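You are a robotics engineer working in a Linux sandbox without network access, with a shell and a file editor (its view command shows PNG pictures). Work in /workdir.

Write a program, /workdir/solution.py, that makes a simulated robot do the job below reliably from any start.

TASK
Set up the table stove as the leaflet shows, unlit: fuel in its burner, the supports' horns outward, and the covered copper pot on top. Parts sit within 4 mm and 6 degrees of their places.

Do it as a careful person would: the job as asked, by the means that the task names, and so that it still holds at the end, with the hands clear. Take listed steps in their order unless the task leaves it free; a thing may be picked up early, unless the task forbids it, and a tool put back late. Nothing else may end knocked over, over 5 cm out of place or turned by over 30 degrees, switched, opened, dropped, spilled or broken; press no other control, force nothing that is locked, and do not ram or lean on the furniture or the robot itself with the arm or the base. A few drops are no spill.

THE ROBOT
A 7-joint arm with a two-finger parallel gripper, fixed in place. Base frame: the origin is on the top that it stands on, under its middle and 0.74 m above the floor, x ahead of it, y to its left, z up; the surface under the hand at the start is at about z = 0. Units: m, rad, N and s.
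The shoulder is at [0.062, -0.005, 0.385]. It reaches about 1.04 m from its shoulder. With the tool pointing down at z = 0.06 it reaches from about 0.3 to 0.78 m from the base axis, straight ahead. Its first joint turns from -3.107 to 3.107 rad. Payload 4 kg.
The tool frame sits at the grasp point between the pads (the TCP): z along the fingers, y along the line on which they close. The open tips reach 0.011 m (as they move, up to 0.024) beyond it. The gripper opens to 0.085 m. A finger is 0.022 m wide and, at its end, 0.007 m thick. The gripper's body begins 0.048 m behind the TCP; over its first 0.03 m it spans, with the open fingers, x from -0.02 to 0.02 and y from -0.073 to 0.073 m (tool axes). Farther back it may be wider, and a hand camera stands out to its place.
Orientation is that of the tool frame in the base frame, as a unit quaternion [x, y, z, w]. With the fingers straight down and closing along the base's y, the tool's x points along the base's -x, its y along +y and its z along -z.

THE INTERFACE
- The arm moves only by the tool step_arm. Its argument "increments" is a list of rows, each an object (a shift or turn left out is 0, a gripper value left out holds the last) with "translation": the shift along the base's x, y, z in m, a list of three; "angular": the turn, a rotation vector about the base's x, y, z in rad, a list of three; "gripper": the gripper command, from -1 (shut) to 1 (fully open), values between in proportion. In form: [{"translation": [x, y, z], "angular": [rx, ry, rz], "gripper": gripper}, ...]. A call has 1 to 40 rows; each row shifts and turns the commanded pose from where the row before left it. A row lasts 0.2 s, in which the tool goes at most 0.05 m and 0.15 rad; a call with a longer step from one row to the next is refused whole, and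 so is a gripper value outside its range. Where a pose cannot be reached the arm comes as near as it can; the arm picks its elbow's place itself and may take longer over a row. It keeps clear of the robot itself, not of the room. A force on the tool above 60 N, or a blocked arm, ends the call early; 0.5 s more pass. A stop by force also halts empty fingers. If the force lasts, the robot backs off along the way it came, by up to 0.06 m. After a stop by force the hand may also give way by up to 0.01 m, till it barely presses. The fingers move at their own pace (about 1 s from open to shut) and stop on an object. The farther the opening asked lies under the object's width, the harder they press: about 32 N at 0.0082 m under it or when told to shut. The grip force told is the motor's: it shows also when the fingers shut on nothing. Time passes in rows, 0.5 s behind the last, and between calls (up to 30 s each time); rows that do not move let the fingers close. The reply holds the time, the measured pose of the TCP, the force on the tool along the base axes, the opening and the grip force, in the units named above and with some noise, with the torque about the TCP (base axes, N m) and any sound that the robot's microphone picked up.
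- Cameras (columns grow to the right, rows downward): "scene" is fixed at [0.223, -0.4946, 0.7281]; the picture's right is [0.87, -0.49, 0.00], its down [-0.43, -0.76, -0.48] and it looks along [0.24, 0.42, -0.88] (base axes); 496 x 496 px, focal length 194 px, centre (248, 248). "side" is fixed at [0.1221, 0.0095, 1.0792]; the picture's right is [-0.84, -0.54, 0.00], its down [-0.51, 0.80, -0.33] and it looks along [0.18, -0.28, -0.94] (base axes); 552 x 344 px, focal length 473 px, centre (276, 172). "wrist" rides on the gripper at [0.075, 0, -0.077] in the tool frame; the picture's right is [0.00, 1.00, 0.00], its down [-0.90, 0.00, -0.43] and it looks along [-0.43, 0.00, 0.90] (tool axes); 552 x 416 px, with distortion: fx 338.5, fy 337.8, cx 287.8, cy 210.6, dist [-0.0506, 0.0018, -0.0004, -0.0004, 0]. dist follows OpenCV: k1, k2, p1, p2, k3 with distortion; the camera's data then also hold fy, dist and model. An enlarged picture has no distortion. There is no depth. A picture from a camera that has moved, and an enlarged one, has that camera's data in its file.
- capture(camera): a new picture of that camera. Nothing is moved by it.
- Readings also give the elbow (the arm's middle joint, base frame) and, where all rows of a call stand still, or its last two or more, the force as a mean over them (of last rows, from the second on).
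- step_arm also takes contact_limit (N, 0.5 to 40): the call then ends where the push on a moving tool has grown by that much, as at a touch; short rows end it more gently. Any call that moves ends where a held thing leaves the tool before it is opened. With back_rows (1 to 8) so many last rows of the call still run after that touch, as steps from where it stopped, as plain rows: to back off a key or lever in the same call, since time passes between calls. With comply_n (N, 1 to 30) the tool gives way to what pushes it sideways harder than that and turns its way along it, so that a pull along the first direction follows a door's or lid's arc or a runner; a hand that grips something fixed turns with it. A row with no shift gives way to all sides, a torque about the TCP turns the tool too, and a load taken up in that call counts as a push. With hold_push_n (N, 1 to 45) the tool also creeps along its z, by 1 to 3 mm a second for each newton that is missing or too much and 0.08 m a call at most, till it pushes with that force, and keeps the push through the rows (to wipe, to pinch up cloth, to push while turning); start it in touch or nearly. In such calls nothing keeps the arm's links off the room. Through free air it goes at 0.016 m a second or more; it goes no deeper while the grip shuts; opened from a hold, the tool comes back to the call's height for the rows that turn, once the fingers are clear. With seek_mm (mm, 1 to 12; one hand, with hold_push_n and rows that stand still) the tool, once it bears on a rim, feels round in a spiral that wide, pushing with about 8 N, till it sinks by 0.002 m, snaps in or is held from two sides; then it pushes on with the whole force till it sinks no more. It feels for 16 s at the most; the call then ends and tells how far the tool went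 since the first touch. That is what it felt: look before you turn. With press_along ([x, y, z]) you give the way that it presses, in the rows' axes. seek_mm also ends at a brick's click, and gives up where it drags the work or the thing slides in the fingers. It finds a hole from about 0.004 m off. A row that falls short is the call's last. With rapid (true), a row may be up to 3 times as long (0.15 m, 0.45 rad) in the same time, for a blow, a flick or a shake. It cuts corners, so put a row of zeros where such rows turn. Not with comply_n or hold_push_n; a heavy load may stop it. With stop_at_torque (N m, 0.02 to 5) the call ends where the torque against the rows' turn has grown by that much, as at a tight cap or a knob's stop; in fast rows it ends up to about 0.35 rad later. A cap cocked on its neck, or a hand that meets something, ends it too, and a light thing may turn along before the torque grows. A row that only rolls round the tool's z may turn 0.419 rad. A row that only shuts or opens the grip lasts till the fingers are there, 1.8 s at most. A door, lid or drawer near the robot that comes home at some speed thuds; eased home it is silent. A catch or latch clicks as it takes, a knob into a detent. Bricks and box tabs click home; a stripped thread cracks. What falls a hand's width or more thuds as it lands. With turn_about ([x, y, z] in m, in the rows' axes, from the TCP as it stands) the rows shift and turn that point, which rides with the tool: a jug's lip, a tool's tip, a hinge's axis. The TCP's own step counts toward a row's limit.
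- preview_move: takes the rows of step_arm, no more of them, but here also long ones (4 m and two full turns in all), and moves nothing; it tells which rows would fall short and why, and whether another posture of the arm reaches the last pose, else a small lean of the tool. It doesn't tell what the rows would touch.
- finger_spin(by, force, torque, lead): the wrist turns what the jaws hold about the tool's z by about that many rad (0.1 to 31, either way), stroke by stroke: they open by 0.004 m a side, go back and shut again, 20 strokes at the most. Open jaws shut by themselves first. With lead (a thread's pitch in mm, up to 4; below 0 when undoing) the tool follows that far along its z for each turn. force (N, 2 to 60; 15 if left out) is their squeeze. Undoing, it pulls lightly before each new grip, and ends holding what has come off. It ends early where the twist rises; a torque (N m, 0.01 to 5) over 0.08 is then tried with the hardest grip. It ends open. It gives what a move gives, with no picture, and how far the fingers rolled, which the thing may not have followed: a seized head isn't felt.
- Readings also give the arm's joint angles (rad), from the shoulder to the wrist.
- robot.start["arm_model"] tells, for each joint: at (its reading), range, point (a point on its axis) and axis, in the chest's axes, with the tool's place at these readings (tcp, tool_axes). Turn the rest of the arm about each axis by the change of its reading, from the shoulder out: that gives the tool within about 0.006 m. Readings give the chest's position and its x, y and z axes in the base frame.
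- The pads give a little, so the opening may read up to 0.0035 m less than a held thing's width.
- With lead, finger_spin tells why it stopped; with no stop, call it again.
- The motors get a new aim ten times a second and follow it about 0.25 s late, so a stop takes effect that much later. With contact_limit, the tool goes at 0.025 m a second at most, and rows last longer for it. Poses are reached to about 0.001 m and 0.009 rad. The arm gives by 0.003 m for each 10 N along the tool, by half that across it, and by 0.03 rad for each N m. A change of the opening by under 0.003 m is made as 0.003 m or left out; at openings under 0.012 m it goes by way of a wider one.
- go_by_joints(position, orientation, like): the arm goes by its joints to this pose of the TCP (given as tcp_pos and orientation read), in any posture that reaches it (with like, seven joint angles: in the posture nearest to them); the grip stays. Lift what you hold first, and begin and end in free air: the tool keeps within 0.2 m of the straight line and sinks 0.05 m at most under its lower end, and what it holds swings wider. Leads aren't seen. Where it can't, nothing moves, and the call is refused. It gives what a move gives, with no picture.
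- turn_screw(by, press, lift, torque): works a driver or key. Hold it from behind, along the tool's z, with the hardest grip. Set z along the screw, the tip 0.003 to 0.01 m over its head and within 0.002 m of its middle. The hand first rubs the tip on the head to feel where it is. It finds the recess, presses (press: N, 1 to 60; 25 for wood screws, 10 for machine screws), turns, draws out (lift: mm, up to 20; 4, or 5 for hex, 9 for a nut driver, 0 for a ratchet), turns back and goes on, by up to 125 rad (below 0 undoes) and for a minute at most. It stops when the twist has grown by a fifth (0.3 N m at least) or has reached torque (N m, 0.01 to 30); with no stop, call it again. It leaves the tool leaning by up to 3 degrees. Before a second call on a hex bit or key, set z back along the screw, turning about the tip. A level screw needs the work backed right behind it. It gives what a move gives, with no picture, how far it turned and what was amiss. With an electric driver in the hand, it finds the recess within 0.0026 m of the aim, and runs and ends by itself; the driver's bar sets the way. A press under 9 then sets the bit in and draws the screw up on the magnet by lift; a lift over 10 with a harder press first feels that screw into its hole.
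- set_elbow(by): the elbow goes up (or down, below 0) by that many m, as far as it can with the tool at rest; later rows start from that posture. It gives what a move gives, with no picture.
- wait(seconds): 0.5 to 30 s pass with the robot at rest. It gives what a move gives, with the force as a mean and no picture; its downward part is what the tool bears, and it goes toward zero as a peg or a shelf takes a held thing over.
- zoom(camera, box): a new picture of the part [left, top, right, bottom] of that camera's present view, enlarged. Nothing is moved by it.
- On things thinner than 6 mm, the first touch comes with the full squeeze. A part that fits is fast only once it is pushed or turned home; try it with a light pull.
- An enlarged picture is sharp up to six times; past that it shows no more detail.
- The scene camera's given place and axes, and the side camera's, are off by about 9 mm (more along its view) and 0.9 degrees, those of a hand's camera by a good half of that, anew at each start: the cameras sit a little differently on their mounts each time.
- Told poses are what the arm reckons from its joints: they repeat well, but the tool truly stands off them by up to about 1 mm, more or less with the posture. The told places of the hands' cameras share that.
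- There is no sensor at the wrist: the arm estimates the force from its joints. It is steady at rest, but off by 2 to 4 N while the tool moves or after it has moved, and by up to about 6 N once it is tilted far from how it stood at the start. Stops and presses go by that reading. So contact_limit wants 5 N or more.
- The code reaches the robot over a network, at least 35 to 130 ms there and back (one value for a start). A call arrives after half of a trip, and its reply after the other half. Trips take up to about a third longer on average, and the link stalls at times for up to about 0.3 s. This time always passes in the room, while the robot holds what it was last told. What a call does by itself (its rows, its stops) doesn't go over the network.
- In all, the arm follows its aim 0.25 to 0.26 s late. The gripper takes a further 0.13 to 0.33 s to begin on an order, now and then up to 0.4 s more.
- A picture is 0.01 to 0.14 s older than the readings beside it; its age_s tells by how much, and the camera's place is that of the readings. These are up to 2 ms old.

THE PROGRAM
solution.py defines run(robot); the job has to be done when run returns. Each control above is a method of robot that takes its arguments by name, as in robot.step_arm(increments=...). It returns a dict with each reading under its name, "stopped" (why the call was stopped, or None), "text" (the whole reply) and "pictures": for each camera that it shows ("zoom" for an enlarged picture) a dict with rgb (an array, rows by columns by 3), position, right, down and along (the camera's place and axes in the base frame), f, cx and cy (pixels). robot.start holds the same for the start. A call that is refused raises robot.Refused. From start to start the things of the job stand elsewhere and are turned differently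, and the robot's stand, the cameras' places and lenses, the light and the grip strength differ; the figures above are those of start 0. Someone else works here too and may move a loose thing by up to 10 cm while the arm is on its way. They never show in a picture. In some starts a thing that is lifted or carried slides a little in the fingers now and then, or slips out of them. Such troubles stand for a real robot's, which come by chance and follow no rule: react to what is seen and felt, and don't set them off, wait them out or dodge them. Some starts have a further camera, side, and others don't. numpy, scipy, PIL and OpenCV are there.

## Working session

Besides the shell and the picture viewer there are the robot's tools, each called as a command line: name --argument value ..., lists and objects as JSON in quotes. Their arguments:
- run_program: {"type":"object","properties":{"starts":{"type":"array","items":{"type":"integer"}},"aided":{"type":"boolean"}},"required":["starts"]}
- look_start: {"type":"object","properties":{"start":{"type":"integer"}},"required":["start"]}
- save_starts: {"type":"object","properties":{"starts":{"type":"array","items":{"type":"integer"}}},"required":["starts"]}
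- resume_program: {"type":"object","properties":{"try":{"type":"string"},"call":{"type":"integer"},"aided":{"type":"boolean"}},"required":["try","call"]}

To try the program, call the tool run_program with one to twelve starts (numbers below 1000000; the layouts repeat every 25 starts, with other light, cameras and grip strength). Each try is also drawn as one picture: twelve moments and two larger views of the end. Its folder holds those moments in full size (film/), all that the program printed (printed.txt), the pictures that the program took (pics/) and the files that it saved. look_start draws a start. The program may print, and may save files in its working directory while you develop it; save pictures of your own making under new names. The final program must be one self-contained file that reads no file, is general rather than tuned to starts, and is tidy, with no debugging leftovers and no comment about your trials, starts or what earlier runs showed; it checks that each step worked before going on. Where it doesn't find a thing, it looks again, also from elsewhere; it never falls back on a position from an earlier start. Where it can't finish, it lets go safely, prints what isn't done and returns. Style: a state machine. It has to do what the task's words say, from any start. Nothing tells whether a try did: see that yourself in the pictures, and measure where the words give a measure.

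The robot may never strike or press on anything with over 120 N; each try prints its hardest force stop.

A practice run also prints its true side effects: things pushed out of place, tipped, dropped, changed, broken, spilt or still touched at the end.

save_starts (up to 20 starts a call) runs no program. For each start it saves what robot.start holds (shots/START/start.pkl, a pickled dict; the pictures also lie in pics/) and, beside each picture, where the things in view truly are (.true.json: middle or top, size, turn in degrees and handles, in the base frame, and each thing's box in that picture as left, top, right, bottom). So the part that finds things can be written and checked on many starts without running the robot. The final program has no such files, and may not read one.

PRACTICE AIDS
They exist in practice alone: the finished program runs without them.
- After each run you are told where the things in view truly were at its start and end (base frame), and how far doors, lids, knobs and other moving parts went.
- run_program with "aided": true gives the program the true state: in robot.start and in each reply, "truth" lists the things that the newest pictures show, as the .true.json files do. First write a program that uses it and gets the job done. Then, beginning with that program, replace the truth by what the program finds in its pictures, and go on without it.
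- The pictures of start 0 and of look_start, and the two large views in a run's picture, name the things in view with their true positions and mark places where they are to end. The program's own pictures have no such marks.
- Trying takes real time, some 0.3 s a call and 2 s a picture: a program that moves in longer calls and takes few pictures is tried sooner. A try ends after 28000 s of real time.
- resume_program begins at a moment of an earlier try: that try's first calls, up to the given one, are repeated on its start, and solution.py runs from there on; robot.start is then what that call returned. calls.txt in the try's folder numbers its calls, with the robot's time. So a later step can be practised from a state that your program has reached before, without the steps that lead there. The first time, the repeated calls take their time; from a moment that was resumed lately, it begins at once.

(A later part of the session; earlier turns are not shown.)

run_program --starts '[0]' --aided true

```text
start 0: the program ran to its end; ended at 7 s after 14 calls; force stops 0; side effects: none; picture: runs/003_start0/film.png
truly, at the start (base frame, m): stove base middle [0.262, -0.324, 0.021], turned 180.0 degrees; fuel cup middle [0.425, -0.298, 0.012], turned -129.0 degrees; fuel block middle [0.36, -0.076, 0.014], turned 29.0 degrees; flame spreader middle [0.432, -0.4, 0.026], turned -178.0 degrees; pot support middle [0.086, -0.239, 0.05], turned -92.0 degrees; pot support middle [0.044, -0.238, 0.05], turned -92.0 degrees; pot support middle [0.002, -0.236, 0.05], turned -92.0 degrees; pot support middle [-0.04, -0.234, 0.05], turned -92.0 degrees; trivet ring middle [0.53, -0.152, 0.007], turned 161.0 degrees; copper pot middle [0.021, -0.362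, 0.028], turned -178.0 degrees; wooden pot lid middle [0.595, -0.418, 0.017], turned 5.0 degrees
truly, at the end (base frame, m): stove base middle [0.262, -0.324, 0.021], turned 180.0 degrees; fuel cup middle [0.425, -0.298, 0.012], turned -129.0 degrees; fuel block middle [0.36, -0.076, 0.014], turned 29.0 degrees; flame spreader middle [0.432, -0.4, 0.026], turned -178.0 degrees; pot support middle [0.086, -0.239, 0.05], turned -92.0 degrees; pot support middle [0.044, -0.238, 0.05], turned -92.0 degrees; pot support middle [0.002, -0.236, 0.05], turned -92.0 degrees; pot support middle [-0.04, -0.234, 0.05], turned -92.0 degrees; trivet ring middle [0.53, -0.152, 0.007], turned 161.0 degrees; copper pot middle [0.021, -0.362, 0.028], turned -178.0 degrees; wooden pot lid middle [0.595, -0.418, 0.017], turned 5.0 degrees; support holder middle [0.023, -0.236, 0.011], turned 178.0 degrees; leaflet middle [0.27, -0.563, 0.133], turned 179.0 degrees
0.0001, 1.0, 0.0], [0.0, 0.0, 1.0]] []
taken dict_keys(['stopped', 'text', 'taken', 'truth', 'pictures'])
1.88 times; it has an f, cx and cy of its own
{'position': array([ 0.2694, -0.2641,  0.3456]), 'right': array([ 1.0e+00, -5.7e-03,  6.0e-04]), 'down': array([-0.0044, -0.6982,  0.7159]), 'along': array([-0.0036, -0.7159, -0.6982]), 'f': 635.8, 'cx': 574.1, 'cy': 421.4, 'age_s': 0.017, 'rgb': (417, 552, 3)}
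1.89 times; it has an f, cx and cy of its own
{'position': array([ 0.2694, -0.264 ,  0.3455]), 'right': array([ 1.0e+00, -5.4e-03,  4.0e-04]), 'down': array([-0.004 , -0.6981,  0.716 ]), 'along': array([-0.0035, -0.716 , -0.6981]), 'f': 640.7, 'cx': 22.8, 'cy': 422.0, 'age_s': 0.027, 'rgb': (417, 552, 3)}
1.88 times; it has an f, cx and cy of its own
{'position': array([ 0.2695, -0.264 ,  0.3455]), 'right': array([ 1.0e+00, -5.2e-03,  2.0e-04]), 'down': array([-0.0037, -0.6981,  0.7161]), 'along': array([-0.0035, -0.7161, -0.6981]), 'f': 635.5, 'cx': 574.1, 'cy': 5.4, 'age_s': 0.017, 'rgb': (417, 552, 3)}
1.89 times; it has an f, cx and cy of its own
{'position': array([ 0.2695, -0.2639,  0.3455]), 'right': array([ 1.0e+00, -5.1e-03,  2.0e-04]), 'down': array([-0.0036, -0.698 ,  0.7161]), 'along': array([-0.0035, -0.7161, -0.698 ]), 'f': 640.7, 'cx': 22.7, 'cy': 4.8, 'age_s': 0.03, 'rgb': (417, 552, 3)}
1.96 times; it has an f, cx and cy of its own
{'position': array([ 0.2695, -0.2639,  0.3455]), 'right': array([ 1.e+00, -5.e-03,  1.e-04]), 'down': array([-0.0035, -0.698 ,  0.7161]), 'along': array([-0.0035, -0.7161, -0.698 ]), 'f': 662.4, 'cx': 299.7, 'cy': 342.5, 'age_s': 0.021, 'rgb': (417, 552, 3)}
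t: 5.1
tcp_pos: [0.2605, -0.359, 0.1597]
orientation: [0.706, 0.708, 0.002, -0.001]
force: [0.3, -3.4, 1.1]
torque: [0.56, 0.17, -0.07]
width: 0.0852
gripper_force: 0.1
joint angles: [-0.34, 0.909, 1.175, 1.983, -1.026, 1.021, -2.683]
elbow: [0.3732, -0.1211, 0.6391]
joints allow a turn about the tool's z of: [0.524, -6.283]
chest position: [0.0001, 0.0, 0.3848]
chest axes: [[1.0, 0.0, 0.0], [0.0, 1.0, 0.0], [0.0, 0.0, 1.0]] []
t: 6.9
tcp_pos: [0.0599, -0.3002, 0.2003]
orientation: [0.706, 0.708, 0.003, 0.003]
force: [1.4, 0.0, -0.1]
torque: [0.24, 0.2, -0.13]
width: 0.0852
gripper_force: 0.0
joint angles: [-0.679, 0.648, 1.311, 2.299, -0.876, 0.874, -2.126]
elbow: [0.2552, -0.1701, 0.7168]
joints allow a turn about the tool's z of: [1.396, -6.283]
chest position: [0.0001, 0.0, 0.3848]
chest axes: [[1.0, 0.0, 0.0], [0.0, 1.0, 0.0], [0.0, 0.0, 1.0]] []
```

```bash
cd /workdir; ls -R runs/003_start0 | head -70; head -c 1500 runs/003_start0/printed.txt; cat runs/003_start0/calls.txt | cut -c1-200
```

```text
runs/003_start0:
calls.txt
film
film.png
pics
printed.txt
solution.py

runs/003_start0/film:
00_0s.png
01_0s.png
02_0s.png
03_5s.png
04_5s.png
05_5s.png
06_5s.png
07_5s.png
08_5s.png
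09_7s.png
10_7s.png
11_7s.png

runs/003_start0/pics:
000_scene.json
000_scene.png
000_side.json
000_side.png
000_wrist.json
000_wrist.png
002_wrist.json
002_wrist.png
003_zoom.json
003_zoom.png
004_zoom.json
004_zoom.png
005_zoom.json
005_zoom.png
006_zoom.json
006_zoom.png
007_zoom.json
007_zoom.png
010_wrist.json
010_wrist.png
012_wrist.json
012_wrist.png
013_zoom.json
013_zoom.png
014_zoom.json
014_zoom.png
015_zoom.json
015_zoom.png
[('stove base', [0.262, -0.324, 0.021], 180.0), ('fuel cup', [0.425, -0.298, 0.012], -129.0), ('fuel block', [0.36, -0.076, 0.014], 29.0), ('flame spreader', [0.432, -0.4, 0.026], -178.0), ('pot support', [0.086, -0.239, 0.05], -92.0), ('pot support', [0.044, -0.238, 0.05], -92.0), ('pot support', [0.002, -0.236, 0.05], -92.0), ('pot support', [-0.04, -0.234, 0.05], -92.0), ('trivet ring', [0.53, -0.152, 0.007], 161.0), ('copper pot', [0.021, -0.362, 0.028], -178.0), ('wooden pot lid', [0.595, -0.418, 0.017], 5.0)]
t: 3.1
tcp_pos: [0.2699, -0.3604, 0.3003]
orientation: [0.698, 0.694, -0.124, 0.123]
force: [1.3, 0.2, 0.8]
torque: [0.23, 0.18, -0.03]
width: 0.0852
gripper_force: 0.0
joint angles: [0.164, 0.707, 1.646, 2.091, -0.864, 0.888, -2.852]
elbow: [0.3359, 0.033, 0.7011]
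joints allow a turn about the tool's z of: [0.524, -6.283]
chest position: [0.0001, 0.0, 0.3848]
chest axes: [[1.0, -0.0001, 0.0], [0.0001, 1.0, 0.0], [0.0, 0.0, 1.0]] []
taken dict_keys(['stopped', 'text', 'taken', 'truth', 'pictures'])
1.88 times; it has an f, cx and cy of its own
{'position': array([ 0.2694, -0.2641,  0.3456]), 'right': array([ 1.0e+00, -5.7e-03,  6.0e-04]), 'down': array([-0.0044, -0.6982,  0.7159]), 'along': array([-0.0036, -0.7159, -0.6982]), 'f': 635.8, 'cx': 574.1, 'cy': 421.4, 'age_s': 0.017, 'rgb': (417, 552, 3)}
1.89 times; it has an f, cx and cy of its own
{'position': array([ 0.2694, -0.264 ,  0.3455]), 'right': array([ 1.0e+00, -5.4e-03,  4.0e-04]), 'down': array([-0.004 , 1 3.1 s step_arm
2 3.2 s capture
3 3.3 s zoom
4 3.4 s zoom
5 3.5 s zoom
6 3.6 s zoom
7 3.7 s zoom
8 5.1 s step_arm
9 5.2 s capture
10 6.9 s step_arm
11 7.0 s capture
12 7.1 s zoom
13 7.2 s zoom
14 7.3 s zoom
```

```bash
cd /workdir/runs/003_start0/pics; python3 -c "
import cv2,numpy as np
I=[cv2.imread(f'00{i}_zoom.png') for i in (3,4,5,6)]
m=np.vstack([np.hstack(I[:2]),np.hstack(I[2:])]); cv2.imwrite('/workdir/v/a.png',cv2.resize(m,None,fx=1.4,fy=1.4,interpolation=cv2.INTER_CUBIC))
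I=[cv2.imread(f) for f in ('010_wrist.png','012_wrist.png','014_zoom.png','015_zoom.png')]
I=[cv2.resize(i,(690,520),interpolation=cv2.INTER_CUBIC) for i in I]
cv2.imwrite('/workdir/v/b.png',np.vstack([np.hstack(I[:2]),np.hstack(I[2:])]))
"
```

```text
(no output)
```

View /workdir/v/a.png

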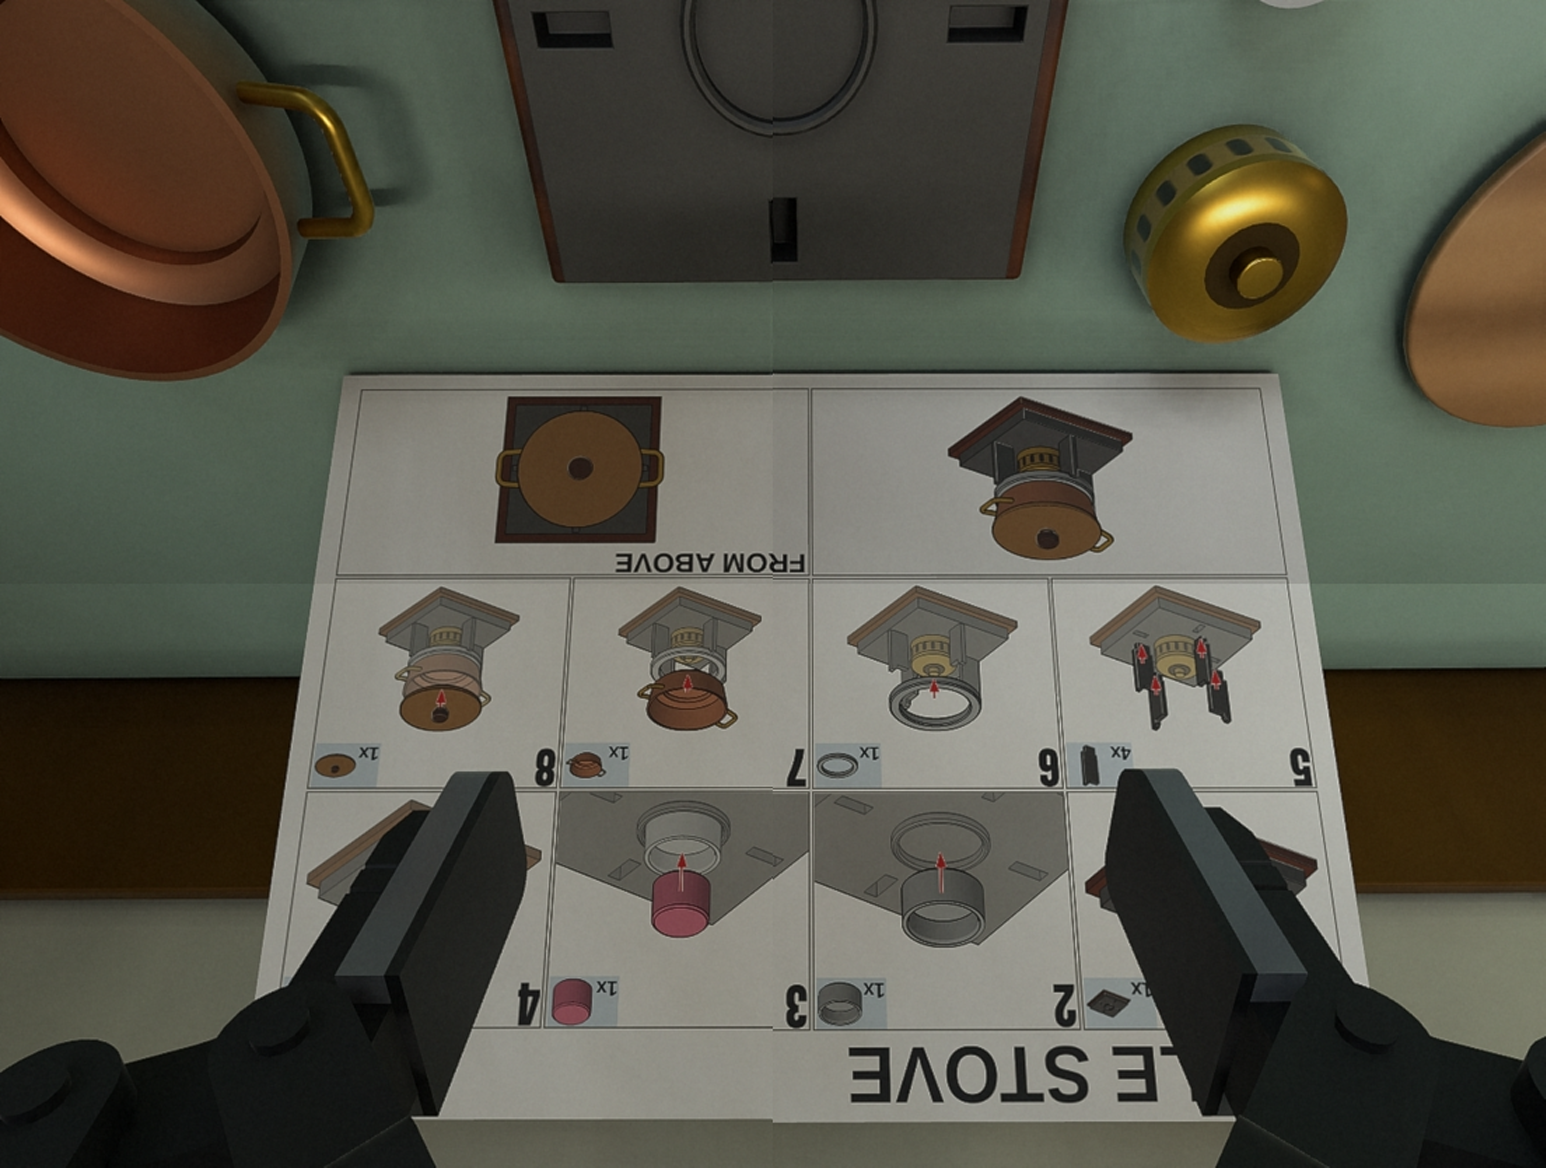

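View /workdir/v/b.png

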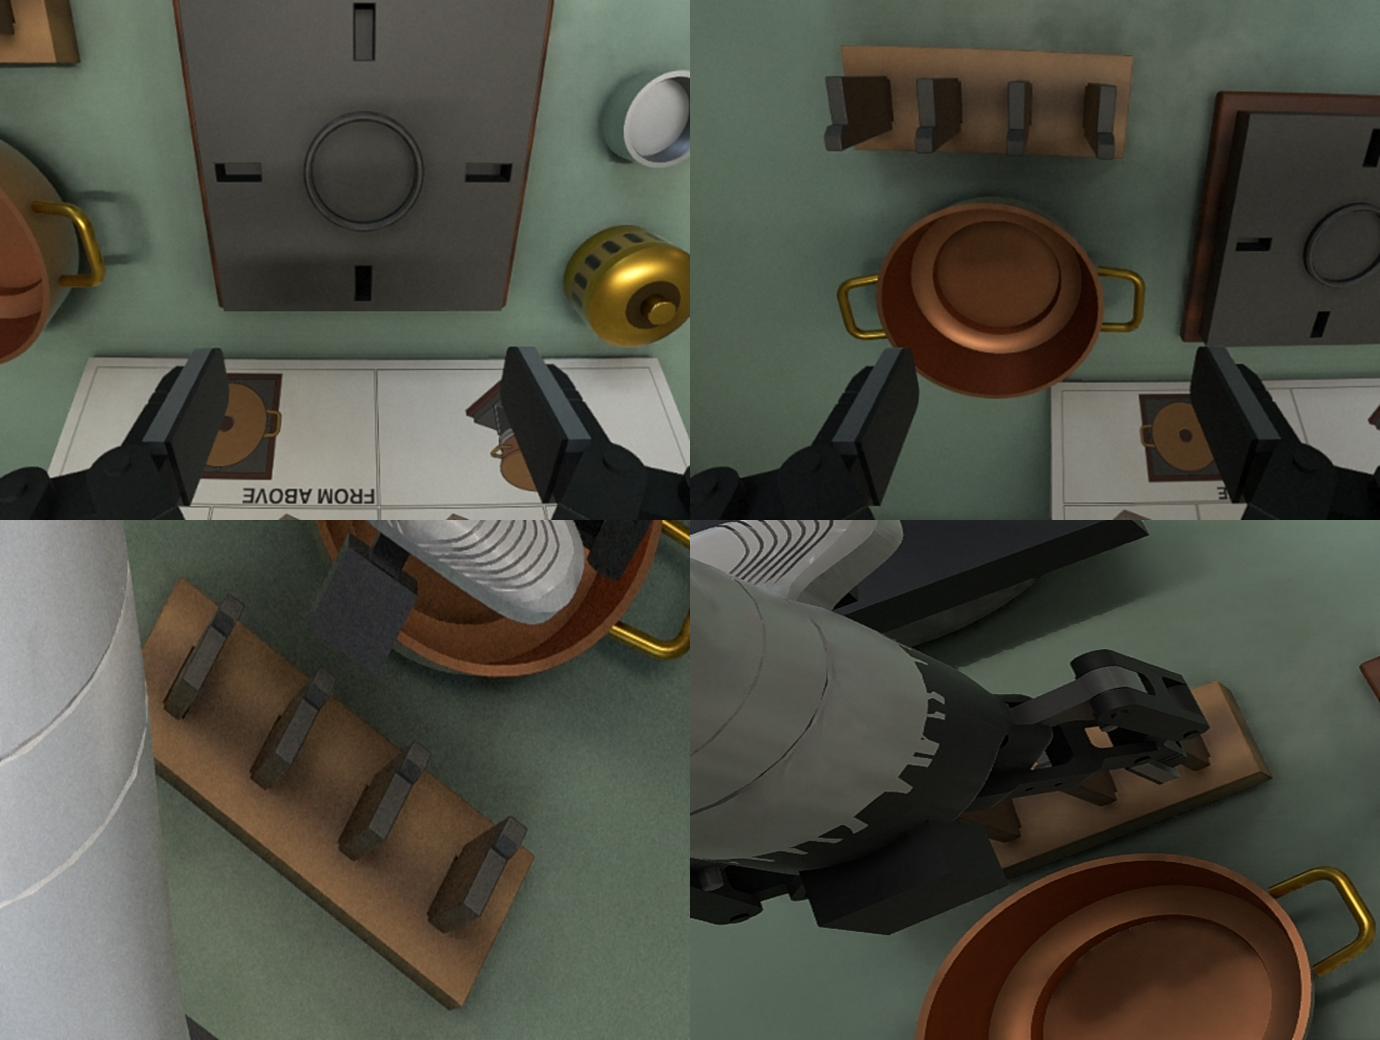

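```bash
cd /workdir; cat > solution.py <<'EOF'
import numpy as np, cv2, json
from scipy.spatial.transform import Rotation as Rot

def down(yaw, pitch=0):
    return Rot.from_euler('z', yaw, degrees=True) * Rot.from_euler('y', -pitch, degrees=True) * Rot.from_quat([0,1,0,0])

def run(robot):
    st = {'r': robot.start}
    def move(p, R, g=None):
        r = st['r']
        p0 = np.array(r['tcp_pos']); R0 = Rot.from_quat(r['orientation'])
        d = np.array(p)-p0; w = (R*R0.inv()).as_rotvec()
        n = int(max(np.linalg.norm(d)/0.04, np.linalg.norm(w)/0.14))+1
        row={'translation': list(d/n), 'angular': list(w/n)}
        if g is not None: row['gripper']=g
        st['r'] = robot.step_arm(increments=[row]*n)
        print(st['r']['tcp_pos'], st['r']['stopped'])
    def zoom_at(p, half):
        c = robot.capture(camera='wrist')['pictures']['wrist']
        d = np.array(p)-c['position']; z=d@c['along']
        u=c['cx']+c['f']*(d@c['right'])/z; v=c['cy']+c['f']*(d@c['down'])/z
        h=c['f']*half/z
        robot.zoom(camera='wrist', box=[max(0,u-h),max(0,v-h*0.75),min(552,u+h),min(416,v+h*0.75)])
    move([0.27,-0.36,0.30], down(-90, 20))
    for box in ([330,130,420,205],[170,135,250,205],[375,205,465,280],[290,205,375,280],[205,205,290,280],[110,205,200,280],[370,255,410,285]):
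        robot.zoom(camera='wrist', box=box)
    move([0.18,-0.40,0.30], down(-90, 35))
    robot.capture(camera='wrist')
    move([0.30,-0.25,0.30], down(-90, 0))
    # supports from the side
    move([0.20,-0.24,0.14], down(-150, 30))
    zoom_at([0.086,-0.239,0.055],0.075)
    move([0.40,-0.30,0.25], down(-90, 0))
    move([0.432,-0.30,0.12], down(-90, 35))
    zoom_at([0.432,-0.4,0.026],0.06)
    move([0.40,-0.20,0.25], down(0, 0))
    move([0.40,-0.15,0.10], down(0, 30))
    zoom_at([0.53,-0.152,0.007],0.09)
    move([0.48,-0.36,0.12], down(-25, 35))
    zoom_at([0.595,-0.418,0.017],0.09)
    move([0.45,-0.20,0.12], down(-90, 20))
    zoom_at([0.425,-0.298,0.012],0.04)
    move([0.36,-0.076,0.12], down(0, 0))
    zoom_at([0.36,-0.076,0.014],0.04)
EOF
```

```text
(no output)
```

run_program --starts '[0]' --aided true

```text
start 0: the program ran to its end; ended at 31 s after 31 calls; force stops 0; side effects: none; picture: runs/004_start0/film.png
truly, at the start (base frame, m): stove base middle [0.262, -0.324, 0.021], turned 180.0 degrees; fuel cup middle [0.425, -0.298, 0.012], turned -129.0 degrees; fuel block middle [0.36, -0.076, 0.014], turned 29.0 degrees; flame spreader middle [0.432, -0.4, 0.026], turned -178.0 degrees; pot support middle [0.086, -0.239, 0.05], turned -92.0 degrees; pot support middle [0.044, -0.238, 0.05], turned -92.0 degrees; pot support middle [0.002, -0.236, 0.05], turned -92.0 degrees; pot support middle [-0.04, -0.234, 0.05], turned -92.0 degrees; trivet ring middle [0.53, -0.152, 0.007], turned 161.0 degrees; copper pot middle [0.021, -0.362, 0.028], turned -178.0 degrees; wooden pot lid middle [0.595, -0.418, 0.017], turned 5.0 degrees
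truly, at the end (base frame, m): stove base middle [0.262, -0.324, 0.021], turned 180.0 degrees; fuel cup middle [0.425, -0.298, 0.012], turned -129.0 degrees; fuel block middle [0.36, -0.076, 0.014], turned 29.0 degrees; flame spreader middle [0.432, -0.4, 0.026], turned -178.0 degrees; pot support middle [0.086, -0.239, 0.05], turned -92.0 degrees; pot support middle [0.044, -0.238, 0.05], turned -92.0 degrees; pot support middle [0.002, -0.236, 0.05], turned -92.0 degrees; pot support middle [-0.04, -0.234, 0.05], turned -92.0 degrees; trivet ring middle [0.53, -0.152, 0.007], turned 161.0 degrees; copper pot middle [0.021, -0.362, 0.028], turned -178.0 degrees; wooden pot lid middle [0.595, -0.418, 0.017], turned 5.0 degrees; support holder middle [0.023, -0.236, 0.011], turned 178.0 degrees
[0.2697, -0.3606, 0.3008] None
[0.1805, -0.3992, 0.2998] None
[0.3002, -0.2502, 0.3] None
[0.2322, -0.2437, 0.1914] None
[0.4008, -0.2999, 0.2508] None
[0.4285, -0.298, 0.1369] None
[0.3995, -0.1999, 0.2508] None
[0.4, -0.1495, 0.0998] None
[0.4801, -0.361, 0.1196] None
[0.4498, -0.1991, 0.1197] None
[0.3598, -0.0757, 0.1196] None
```

```bash
cd /workdir/runs/004_start0/pics; ls *.png; cat > /workdir/mont.py <<'EOF'
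import sys, cv2, numpy as np
def mont(files, out, cols=3, w=552, h=416, rot=False, gain=1.0):
    I=[]
    for f in files:
        im=cv2.imread(f) if isinstance(f,str) else f
        if rot: im=im[::-1,::-1].copy()
        s=min(w/im.shape[1],h/im.shape[0]); im=cv2.resize(im,None,fx=s,fy=s,interpolation=cv2.INTER_CUBIC if s>1 else cv2.INTER_AREA)
        c=np.zeros((h,w,3),np.uint8); c[:im.shape[0],:im.shape[1]]=im[:h,:w]
        if gain!=1: c=(255*(c/255.)**(1/gain)).astype(np.uint8)
        if isinstance(f,str): cv2.putText(c,f.split('/')[-1][:-4],(3,14),0,0.45,(0,255,255),1)
        I.append(c)
    while len(I)%cols: I.append(np.zeros_like(I[0]))
    cv2.imwrite(out,np.vstack([np.hstack(I[i:i+cols]) for i in range(0,len(I),cols)]))
if __name__=='__main__':
    import argparse
    a=argparse.ArgumentParser(); a.add_argument('files',nargs='+'); a.add_argument('-o',default='/workdir/v/a.png'); a.add_argument('-c',type=int,default=3); a.add_argument('-w',type=int,default=552); a.add_argument('-r',action='store_true'); a.add_argument('-g',type=float,default=1)
    a=a.parse_args(); mont(a.files,a.o,a.c,a.w,a.w*3//4,a.r,a.g)
EOF
Z=($(ls *zoom.png)); python3 /workdir/mont.py ${Z[@]:0:6} -r -w 520 -g 1.3; python3 /workdir/mont.py ${Z[@]:7} -r -w 520 -g 1.4 -o /workdir/v/b.png
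```

```text
000_scene.png
000_side.png
000_wrist.png
002_zoom.png
003_zoom.png
004_zoom.png
005_zoom.png
006_zoom.png
007_zoom.png
008_zoom.png
011_wrist.png
014_wrist.png
015_zoom.png
019_wrist.png
020_zoom.png
025_wrist.png
026_zoom.png
028_wrist.png
029_zoom.png
031_wrist.png
033_zoom.png
035_wrist.png
036_zoom.png
```

View /workdir/v/a.png

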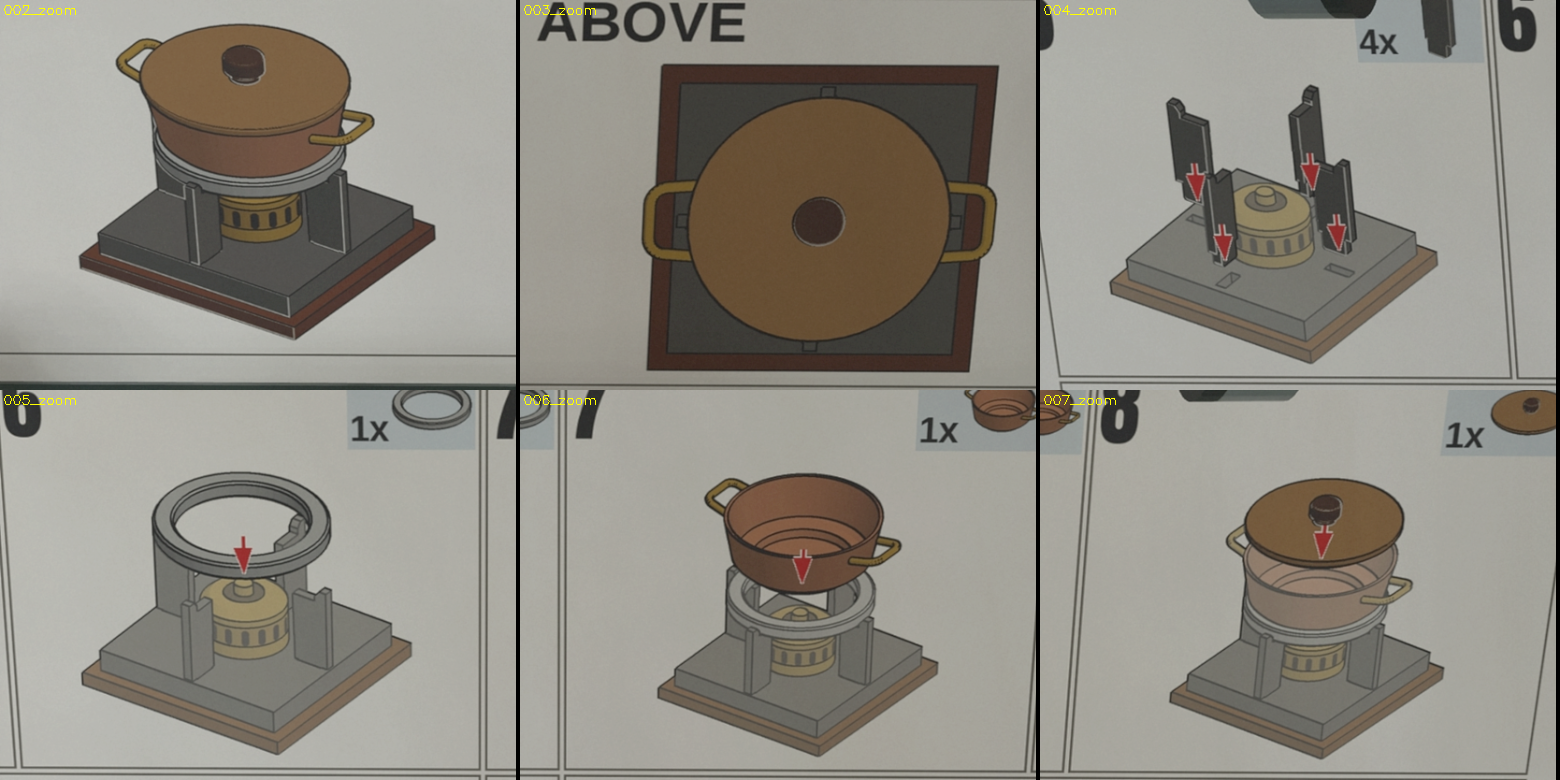

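View /workdir/v/b.png

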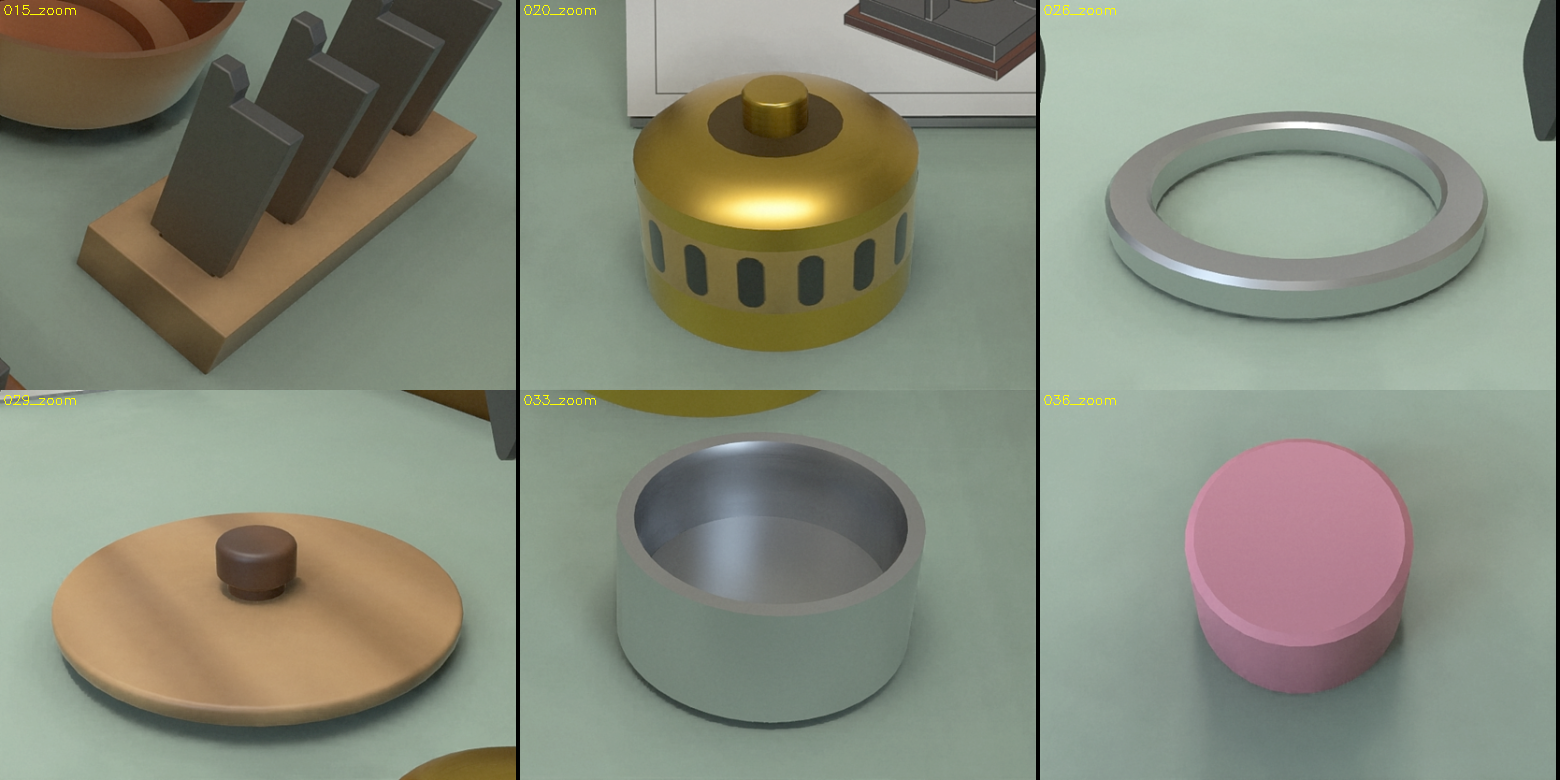

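```bash
cd /workdir; cat > common.py <<'EOF'
import json,pickle,numpy as np
def truth(s):
    d=pickle.load(open(f'/workdir/shots/{s}/start.pkl','rb'))
    T={}
    for c in d['pictures']:
        for t in json.load(open(f'/workdir/shots/{s}/pics/000_{c}.true.json'))['things']:
            T[(t['name'],tuple(t['centre']))]=t
    return d,list(T.values())
EOF
python3 -c "
from common import *
sizes=set()
for s in range(25):
    d,T=truth(s)
    out=[]
    for t in T:
        sizes.add((t['name'],tuple(t['size']),tuple(t['foot_top_z']), tuple(k for k in t)))
        c=np.array(t['centre'][:2])-[0.06,0]
        out.append('%s %.2f@%d/%d'%(t['name'].split()[-1][:4],np.hypot(*c),np.degrees(np.arctan2(c[1],c[0])),t['yaw']))
    print(s,len(d['pictures']),' '.join(out))
for x in sorted(sizes): print(x[:3])
for s in range(25):
    d,T=truth(s); print(s,d['tcp_pos'],d['orientation'],d['joint angles'], d['pictures'].get('side',{}).get('position'), d['pictures']['wrist']['f'])
"
```

```text
0 3 base 0.38@-58/180 cup 0.47@-39/-129 bloc 0.31@-14/29 spre 0.55@-47/-178 supp 0.24@-83/-92 supp 0.24@-93/-92 supp 0.24@-103/-92 supp 0.25@-113/-92 ring 0.49@-17/161 pot 0.36@-96/-178 lid 0.68@-38/5
1 3 base 0.46@-49/0 cup 0.19@-40/-94 bloc 0.27@-20/125 spre 0.61@-42/-180 supp 0.26@-60/-81 supp 0.25@-69/-81 supp 0.24@-79/-81 supp 0.24@-89/-81 ring 0.63@-20/176 pot 0.37@-76/180 lid 0.84@-37/-146 leaf 0.63@-63/180 hold 0.24@-74/-171
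2 3 base 0.44@-10/-35 cup 0.41@-36/-166 bloc 0.31@-51/-93 spre 0.43@25/-9 supp 0.56@-32/59 supp 0.61@-32/59 supp 0.65@-32/59 supp 0.69@-32/59 ring 0.24@6/-39 pot 0.70@-20/-38 lid 0.29@55/21 hold 0.63@-32/-31
3 3 base 0.51@-59/-77 cup 0.43@-80/-123 bloc 0.33@-88/112 spre 0.43@-39/-102 supp 0.54@-88/31 supp 0.58@-86/31 supp 0.62@-84/31 supp 0.66@-82/31 ring 0.25@-39/-87 pot 0.79@-67/101 lid 0.49@-8/-54 hold 0.60@-85/-59
4 3 base 0.46@47/13 cup 0.19@33/-173 bloc 0.44@99/159 spre 0.32@14/-60 supp 0.63@20/89 supp 0.67@19/89 supp 0.71@18/89 supp 0.75@17/89 ring 0.28@72/13 pot 0.73@29/-9 lid 0.47@77/92 leaf 0.70@55/0
5 3 base 0.31@-26/-89 cup 0.13@11/-26 bloc 0.25@-54/-27 spre 0.32@3/17 supp 0.36@-60/-19 supp 0.39@-64/-19 supp 0.42@-68/-19 supp 0.45@-72/-19 ring 0.24@42/-85 pot 0.52@-51/-94 lid 0.46@36/65 leaf 0.54@-17/-90
6 3 base 0.34@12/-35 cup 0.25@41/51 bloc 0.33@54/140 spre 0.13@14/65 supp 0.44@-22/25 supp 0.47@-25/25 supp 0.50@-28/25 supp 0.53@-31/25 ring 0.29@78/-43 pot 0.54@-7/-47 lid 0.55@68/-163 leaf 0.58@18/-45 hold 0.48@-27/-65
7 3 base 0.41@17/-95 cup 0.22@35/143 bloc 0.44@38/61 spre 0.55@62/7 supp 0.55@8/105 supp 0.59@8/105 supp 0.63@9/105 supp 0.67@9/105 ring 0.31@60/-2 pot 0.71@26/6 lid 0.55@81/-166 hold 0.61@8/15
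8 3 base 0.51@43/-3 cup 0.36@29/-83 bloc 0.38@63/19 spre 0.46@73/-123 supp 0.54@14/119 supp 0.58@15/119 supp 0.62@16/119 supp 0.66@17/119 ring 0.24@65/-1 pot 0.72@30/-7 lid 0.47@93/98 leaf 0.72@52/0
9 3 base 0.28@-30/176 cup 0.19@14/-151 bloc 0.32@1/72 spre 0.31@19/-92 supp 0.25@-75/-32 supp 0.28@-81/-32 supp 0.31@-86/-32 supp 0.35@-90/-32 ring 0.26@50/-86 pot 0.56@-59/-117 lid 0.50@25/140 leaf 0.54@-17/-90
10 3 base 0.50@-61/-89 cup 0.39@-81/12 bloc 0.35@-57/-53 spre 0.40@-41/25 supp 0.56@-82/-6 supp 0.60@-83/-6 supp 0.64@-83/-6 supp 0.68@-84/-6 ring 0.24@-73/-83 pot 0.71@-68/-98 lid 0.30@-5/-89 hold 0.62@-83/-96 leaf 0.69@-41/-90
11 3 base 0.52@-67/-86 cup 0.54@-89/-24 bloc 0.45@-86/-81 spre 0.39@-47/-178 supp 0.64@-87/24 supp 0.68@-86/24 supp 0.72@-85/24 supp 0.76@-84/24 ring 0.22@-85/-57 pot 0.82@-73/-105 lid 0.33@-22/109 leaf 0.70@-50/-93
12 3 base 0.38@23/103 cup 0.42@56/143 bloc 0.49@43/-120 spre 0.58@46/100 supp 0.65@13/115 supp 0.69@14/115 supp 0.73@15/115 supp 0.77@15/115 ring 0.30@69/-4 pot 0.77@28/-13 lid 0.47@82/114 hold 0.71@14/25
13 3 base 0.46@39/4 cup 0.35@5/-105 bloc 0.40@77/-104 spre 0.44@63/10 supp 0.49@12/79 supp 0.53@10/79 supp 0.57@8/79 supp 0.61@7/79 ring 0.26@80/3 pot 0.70@22/-16 lid 0.53@87/-63 hold 0.55@9/-11
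14 3 base 0.48@-93/137 cup 0.56@-66/-77 bloc 0.45@-67/-43 spre 0.62@-76/151 supp 0.34@-82/-143 supp 0.30@-86/-143 supp 0.27@-91/-143 supp 0.24@-97/-143 ring 0.67@-61/135 pot 0.42@-124/135 lid 0.85@-73/125 hold 0.28@-88/127
15 3 base 0.50@-91/134 cup 0.43@-70/138 bloc 0.54@-71/-47 spre 0.64@-82/149 supp 0.30@-92/-140 supp 0.27@-98/-140 supp 0.24@-106/-140 supp 0.22@-114/-140 ring 0.70@-63/150 pot 0.38@-117/151 lid 0.81@-78/150 leaf 0.68@-107/133 hold 0.25@-101/130
16 3 base 0.51@34/6 cup 0.26@14/133 bloc 0.41@51/74 spre 0.45@11/148 supp 0.60@18/76 supp 0.63@16/76 supp 0.67@14/76 supp 0.71@13/76 ring 0.24@55/-2 pot 0.75@25/1 lid 0.46@81/-17 leaf 0.70@47/-2
17 3 base 0.45@-70/86 cup 0.55@-50/-64 bloc 0.61@-54/-104 spre 0.41@-41/175 supp 0.61@-82/4 supp 0.66@-82/4 supp 0.70@-82/4 supp 0.74@-83/4 ring 0.25@-58/-107 pot 0.76@-69/106 lid 0.34@-15/-93 leaf 0.69@-44/-90
18 3 base 0.49@-7/-42 cup 0.22@1/50 bloc 0.31@29/-32 spre 0.41@12/73 supp 0.58@-27/14 supp 0.61@-30/14 supp 0.64@-33/14 supp 0.67@-35/14 ring 0.31@-35/21 pot 0.73@-20/-43 lid 0.43@43/35 hold 0.62@-31/-76
19 3 base 0.49@-59/-90 cup 0.48@-90/-88 bloc 0.36@-76/-26 spre 0.42@-37/-79 supp 0.65@-77/-8 supp 0.69@-78/-8 supp 0.73@-79/-8 supp 0.77@-80/-8 ring 0.24@-57/-128 pot 0.74@-67/96 lid 0.38@-8/87 leaf 0.67@-41/-91
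20 3 base 0.50@38/-172 cup 0.31@39/-96 bloc 0.39@21/0 spre 0.37@57/72 supp 0.46@18/97 supp 0.50@17/97 supp 0.54@16/97 supp 0.58@15/97 ring 0.28@81/35 pot 0.74@28/-175 lid 0.55@86/-145 hold 0.52@16/7
21 3 base 0.49@-59/-93 cup 0.49@-87/-141 bloc 0.26@-68/-50 spre 0.37@-42/-109 supp 0.62@-82/15 supp 0.66@-81/15 supp 0.71@-81/15 supp 0.75@-81/15 ring 0.27@-26/-91 pot 0.70@-67/-94 lid 0.46@-9/-37 leaf 0.69@-42/-90
22 3 base 0.55@-13/-44 cup 0.34@-35/-148 bloc 0.47@-32/113 spre 0.42@5/179 supp 0.62@-33/52 supp 0.66@-33/52 supp 0.70@-33/52 supp 0.75@-33/52 ring 0.25@25/-34 pot 0.81@-22/-29 lid 0.52@33/-46
23 3 base 0.48@30/-5 cup 0.39@8/-84 bloc 0.30@31/-81 spre 0.37@49/-167 supp 0.59@12/60 supp 0.62@10/60 supp 0.66@7/60 supp 0.69@5/60 ring 0.24@62/-3 pot 0.72@24/7 lid 0.44@82/37 leaf 0.69@49/0
24 3 base 0.48@31/0 cup 0.31@35/57 bloc 0.31@15/155 spre 0.44@55/13 supp 0.64@13/103 supp 0.68@13/103 supp 0.72@13/103 supp 0.76@12/103 ring 0.26@64/1 pot 0.72@26/10 lid 0.46@81/-41 hold 0.70@12/13 leaf 0.69@49/0
('copper pot', (0.208, 0.148, 0.056), (0.0, 0.056))
('flame spreader', (0.07, 0.07, 0.052), (0.0, 0.052))
('fuel block', (0.037, 0.037, 0.027), (0.0, 0.027))
('fuel cup', (0.05, 0.05, 0.024), (0.0, 0.024))
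('leaflet', (0.42, 0.193, 0.265), (0.0, 0.265))
('pot support', (0.032, 0.008, 0.088), (0.007, 0.094))
('pot support', (0.032, 0.008, 0.088), (0.007, 0.094))
('stove base', (0.19, 0.19, 0.041), (0.0, 0.041))
('support holder', (0.17, 0.06, 0.022), (0.0, 0.022))
('trivet ring', (0.14, 0.14, 0.014), (0.0, 0.014))
('wooden pot lid', (0.152, 0.152, 0.034), (0.0, 0.034))
0 [0.5404, -0.0585, 0.3293] [0.0, 1.0, 0.0, 0.0] [0.417, 0.583, 0.895, 1.508, -0.466, 1.274, -2.608] [0.1221 0.0095 1.0792] 338.5
1 [0.434, -0.3268, 0.3153] [0.0, 1.0, 0.0, 0.0] [-0.653, 0.517, 0.108, 1.466, -0.058, 1.162, -2.372] [0.4544 0.1277 1.0175] 338.5
2 [0.2996, -0.3, 0.2976] [0.0, 1.0, 0.0, 0.0] [-0.86, 0.302, 0.051, 1.876, -0.019, 0.963, -2.222] [0.4001 0.1434 1.1325] 338.5
3 [0.062, -0.4867, 0.3311] [0.002, 1.0, 0.0, -0.001] [-1.522, 0.48, 0.072, 1.473, -0.033, 1.19, -1.546] [ 0.37   -0.0442  1.0545] 338.5
4 [0.1366, 0.4393, 0.3084] [0.0, 1.0, 0.0, 0.0] [1.309, 0.422, -0.122, 1.655, 0.058, 1.068, 1.693] [ 0.3605 -0.111   1.0324] 338.5
5 [0.4844, 0.172, 0.3529] [0.0, 1.0, -0.001, 0.001] [-0.138, 0.529, -0.831, 1.51, 0.403, 1.279, 2.4] [ 0.3541 -0.2391  1.119 ] 338.5
6 [0.5419, -0.036, 0.31] [0.001, 1.0, 0.0, 0.0] [0.656, 0.873, 1.447, 1.553, -0.867, 1.487, -2.321] [ 0.3463 -0.2739  1.0744] 338.5
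7 [0.5354, -0.0927, 0.2531] [0.0, 1.0, 0.0, 0.0] [0.295, 0.66, 0.794, 1.628, -0.52, 1.077, -2.494] [0.5684 0.0079 1.0649] 338.5
8 [0.3037, 0.4507, 0.3226] [0.001, 1.0, 0.0, 0.0] [1.11, 0.545, 0.061, 1.391, -0.033, 1.206, 2.094] [0.3769 0.14   1.111 ] 338.5
9 [0.5334, -0.0489, 0.3111] [-0.001, 1.0, 0.0, 0.0] [0.463, 0.599, 0.927, 1.571, -0.499, 1.225, -2.588] [ 0.2831 -0.322   1.1397] 338.5
10 [0.1905, -0.4962, 0.2658] [0.0, 1.0, 0.0, 0.0] [-1.271, 0.606, 0.075, 1.484, -0.049, 1.056, -1.785] [ 0.3239 -0.5271  1.0906] 338.5
11 [0.2691, -0.3941, 0.3129] [0.0, 1.0, -0.001, 0.0] [-1.028, 0.41, 0.082, 1.651, -0.037, 1.08, -2.021] [-0.1458 -0.6966  1.0672] 338.5
12 [0.4233, 0.1117, 0.2537] [0.0, 1.0, 0.0, 0.0] [-0.25, 0.478, -0.75, 1.937, 0.417, 0.885, 2.426] [0.6487 0.153  1.0854] 338.5
13 [0.5423, 0.0394, 0.2613] [0.001, 1.0, 0.0, 0.001] [-0.504, 0.805, -1.051, 1.574, 0.737, 1.201, 2.449] [0.5342 0.2174 1.1074] 338.5
14 [0.2716, -0.3384, 0.2877] [0.0, 1.0, 0.0, 0.0] [-0.918, 0.347, 0.129, 1.848, -0.054, 0.949, -2.07] [-0.0671 -0.3794  1.1127] 338.5
15 [0.0202, -0.4877, 0.3392] [0.0, 1.0, 0.0, 0.0] [-1.618, 0.48, 0.059, 1.445, -0.028, 1.218, -1.463] [ 0.3193 -0.2423  1.0478] 338.5
16 [0.2177, 0.498, 0.2511] [0.001, 1.0, 0.0, 0.0] [1.175, 0.651, -0.147, 1.461, 0.103, 1.037, 1.796] [0.3407 0.0866 1.0609] 338.5
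17 [0.4138, -0.3523, 0.268] [0.0, 1.0, 0.0, 0.001] [-0.745, 0.574, 0.065, 1.534, -0.042, 1.035, -2.32] [-0.2059 -0.5516  1.4094] 338.5
18 [0.3822, -0.3854, 0.2499] [0.0, 1.0, 0.0, 0.0] [-0.822, 0.604, 0.087, 1.546, -0.059, 0.995, -2.215] [ 0.3659 -0.3324  1.0954] 338.5
19 [0.2912, -0.3559, 0.3463] [0.0, 1.0, 0.0, 0.0] [-0.956, 0.33, 0.056, 1.656, -0.019, 1.155, -2.124] [-0.1397 -0.3167  1.0331] 338.5
20 [0.4971, 0.0095, 0.3093] [0.002, 1.0, 0.001, 0.001] [-0.709, 0.742, -1.264, 1.66, 0.731, 1.295, 2.443] [ 0.1825 -0.0082  1.0245] 338.5
21 [0.4654, -0.3228, 0.3449] [0.0, 1.0, -0.001, 0.0] [-0.394, 0.564, 0.483, 1.335, -0.26, 1.304, -2.26] [-0.0896 -0.4782  1.0383] 338.5
22 [0.305, -0.3442, 0.3413] [0.0, 1.0, 0.0, 0.0] [-0.908, 0.33, 0.066, 1.674, -0.024, 1.138, -2.162] [ 0.2792 -0.2638  1.0784] 338.5
23 [0.3931, 0.3755, 0.3454] [0.001, 1.0, 0.0, 0.0] [0.899, 0.503, 0.089, 1.388, -0.045, 1.253, 2.335] [ 0.3699 -0.0912  1.0492] 338.5
24 [0.4508, 0.1425, 0.2763] [0.0, 1.0, 0.0, 0.001] [-0.194, 0.525, -0.789, 1.791, 0.435, 1.007, 2.375] [0.56   0.3587 1.0704] 338.5
```

```bash
cd /workdir; cat > devhead.py <<'EOF'
import numpy as np, cv2, json, pickle, time
from scipy.spatial.transform import Rotation as Rot

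def down(yaw, pitch=0):
    return Rot.from_euler('z', yaw, degrees=True) * Rot.from_euler('y', -pitch, degrees=True) * Rot.from_quat([0,1,0,0])
class D:
    def __init__(s, robot): s.robot=robot; s.r=robot.start; s.log=[]
    def move(s, p, R, g=None, **kw):
        r = s.r
        p0 = np.array(r['tcp_pos']); R0 = Rot.from_quat(r['orientation'])
        d = np.array(p)-p0; w = (R*R0.inv()).as_rotvec()
        n = int(max(np.linalg.norm(d)/0.04, np.linalg.norm(w)/0.14))+1
        row={'translation': list(d/n), 'angular': list(w/n)}
        if g is not None: row['gripper']=g
        s.r = s.robot.step_arm(increments=[row]*n, **kw)
        s.show()
    def show(s): print(s.r['t'], s.r['tcp_pos'], s.r['orientation'], s.r['joint angles'], s.r['force'], s.r['width'], s.r['gripper_force'], s.r['stopped'])
    def grip(s,g):
        s.r = s.robot.step_arm(increments=[{'gripper':g}]); s.show()
    def snap(s, tag, cam='wrist'):
        r=s.robot.capture(camera=cam)
        s.log.append(dict(tag=tag,pic=r['pictures'][cam],r={k:v for k,v in s.r.items() if k!='pictures'},truth=r.get('truth'))); return r['pictures'][cam]
    def zoom_at(s, tag, cam, p, half):
        c = s.robot.start['pictures'][cam]
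        d = np.array(p)-c['position']; z=d@c['along']
        u=c['cx']+c['f']*(d@c['right'])/z; v=c['cy']+c['f']*(d@c['down'])/z
        h=c['f']*half/z; H,W=c['rgb'].shape[:2]
        r=s.robot.zoom(camera=cam, box=[max(0,u-h),max(0,v-h),min(W,u+h),min(H,v+h)])
        s.log.append(dict(tag=tag,pic=r['pictures']['zoom'],r={k:v for k,v in s.r.items() if k!='pictures'}))
    def save(s): pickle.dump(s.log,open('log.pkl','wb'))
EOF
cp devhead.py solution.py; cat >> solution.py <<'EOF'
def run(robot):
    d=D(robot)
    d.move([0.33,0.18,0.32],down(0))
    for i in range(3):
        d.r=robot.step_arm(increments=[{'translation':[0,0,0]}]); d.show()
    for i in range(4):
        d.r=robot.step_arm(increments=[{'translation':[0.0005,0,0]}]); d.show()
    for yaw in (-48,42):
        d.move([0.33,0.18,0.32],down(yaw)) if yaw<0 else None
        if yaw>0:
            try:
                t=time.time(); d.r=robot.go_by_joints(position=[0.33,0.18,0.32],orientation=list(down(yaw).as_quat()),like=[0.6,0.3,0,1.9,0,0.9,3.0]); d.show(); print(d.r['text'])
            except robot.Refused as e: print('refused',e)
        for g in ((1,0.2,-0.4,-1) if yaw<0 else (1,)):
            d.grip(g); d.zoom_at(f'hand{yaw}_{g}','scene',[0.33,0.18,0.40],0.14)
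            if yaw<0: d.snap(f'fing{g}')
    print(robot.preview_move(increments=[{'translation':[0.5,-0.2,-0.25]}]))
    print(robot.preview_move(increments=[{'angular':[0,0,1.0]},{'angular':[0,0,1.0]},{'angular':[0,0,1.0]}]))
    d.zoom_at('plate','scene',[0.0,0.0,0.08],0.25)
    for yaw,pos in ((120,[0.45,-0.03,0.16]),(180,[0.45,-0.08,0.16]),(240,[0.46,-0.11,0.16]),(300,[0.48,-0.10,0.16]),(300,[0.48,-0.10,0.26])):
        d.move(pos,down(yaw)); d.snap(f'base{yaw}')
    d.move([0.32,0.0,0.2],down(240)); d.move([0.32,0.0,0.2],down(180,20)); d.snap('plate')
    d.save()
EOF
```

```text
(no output)
```

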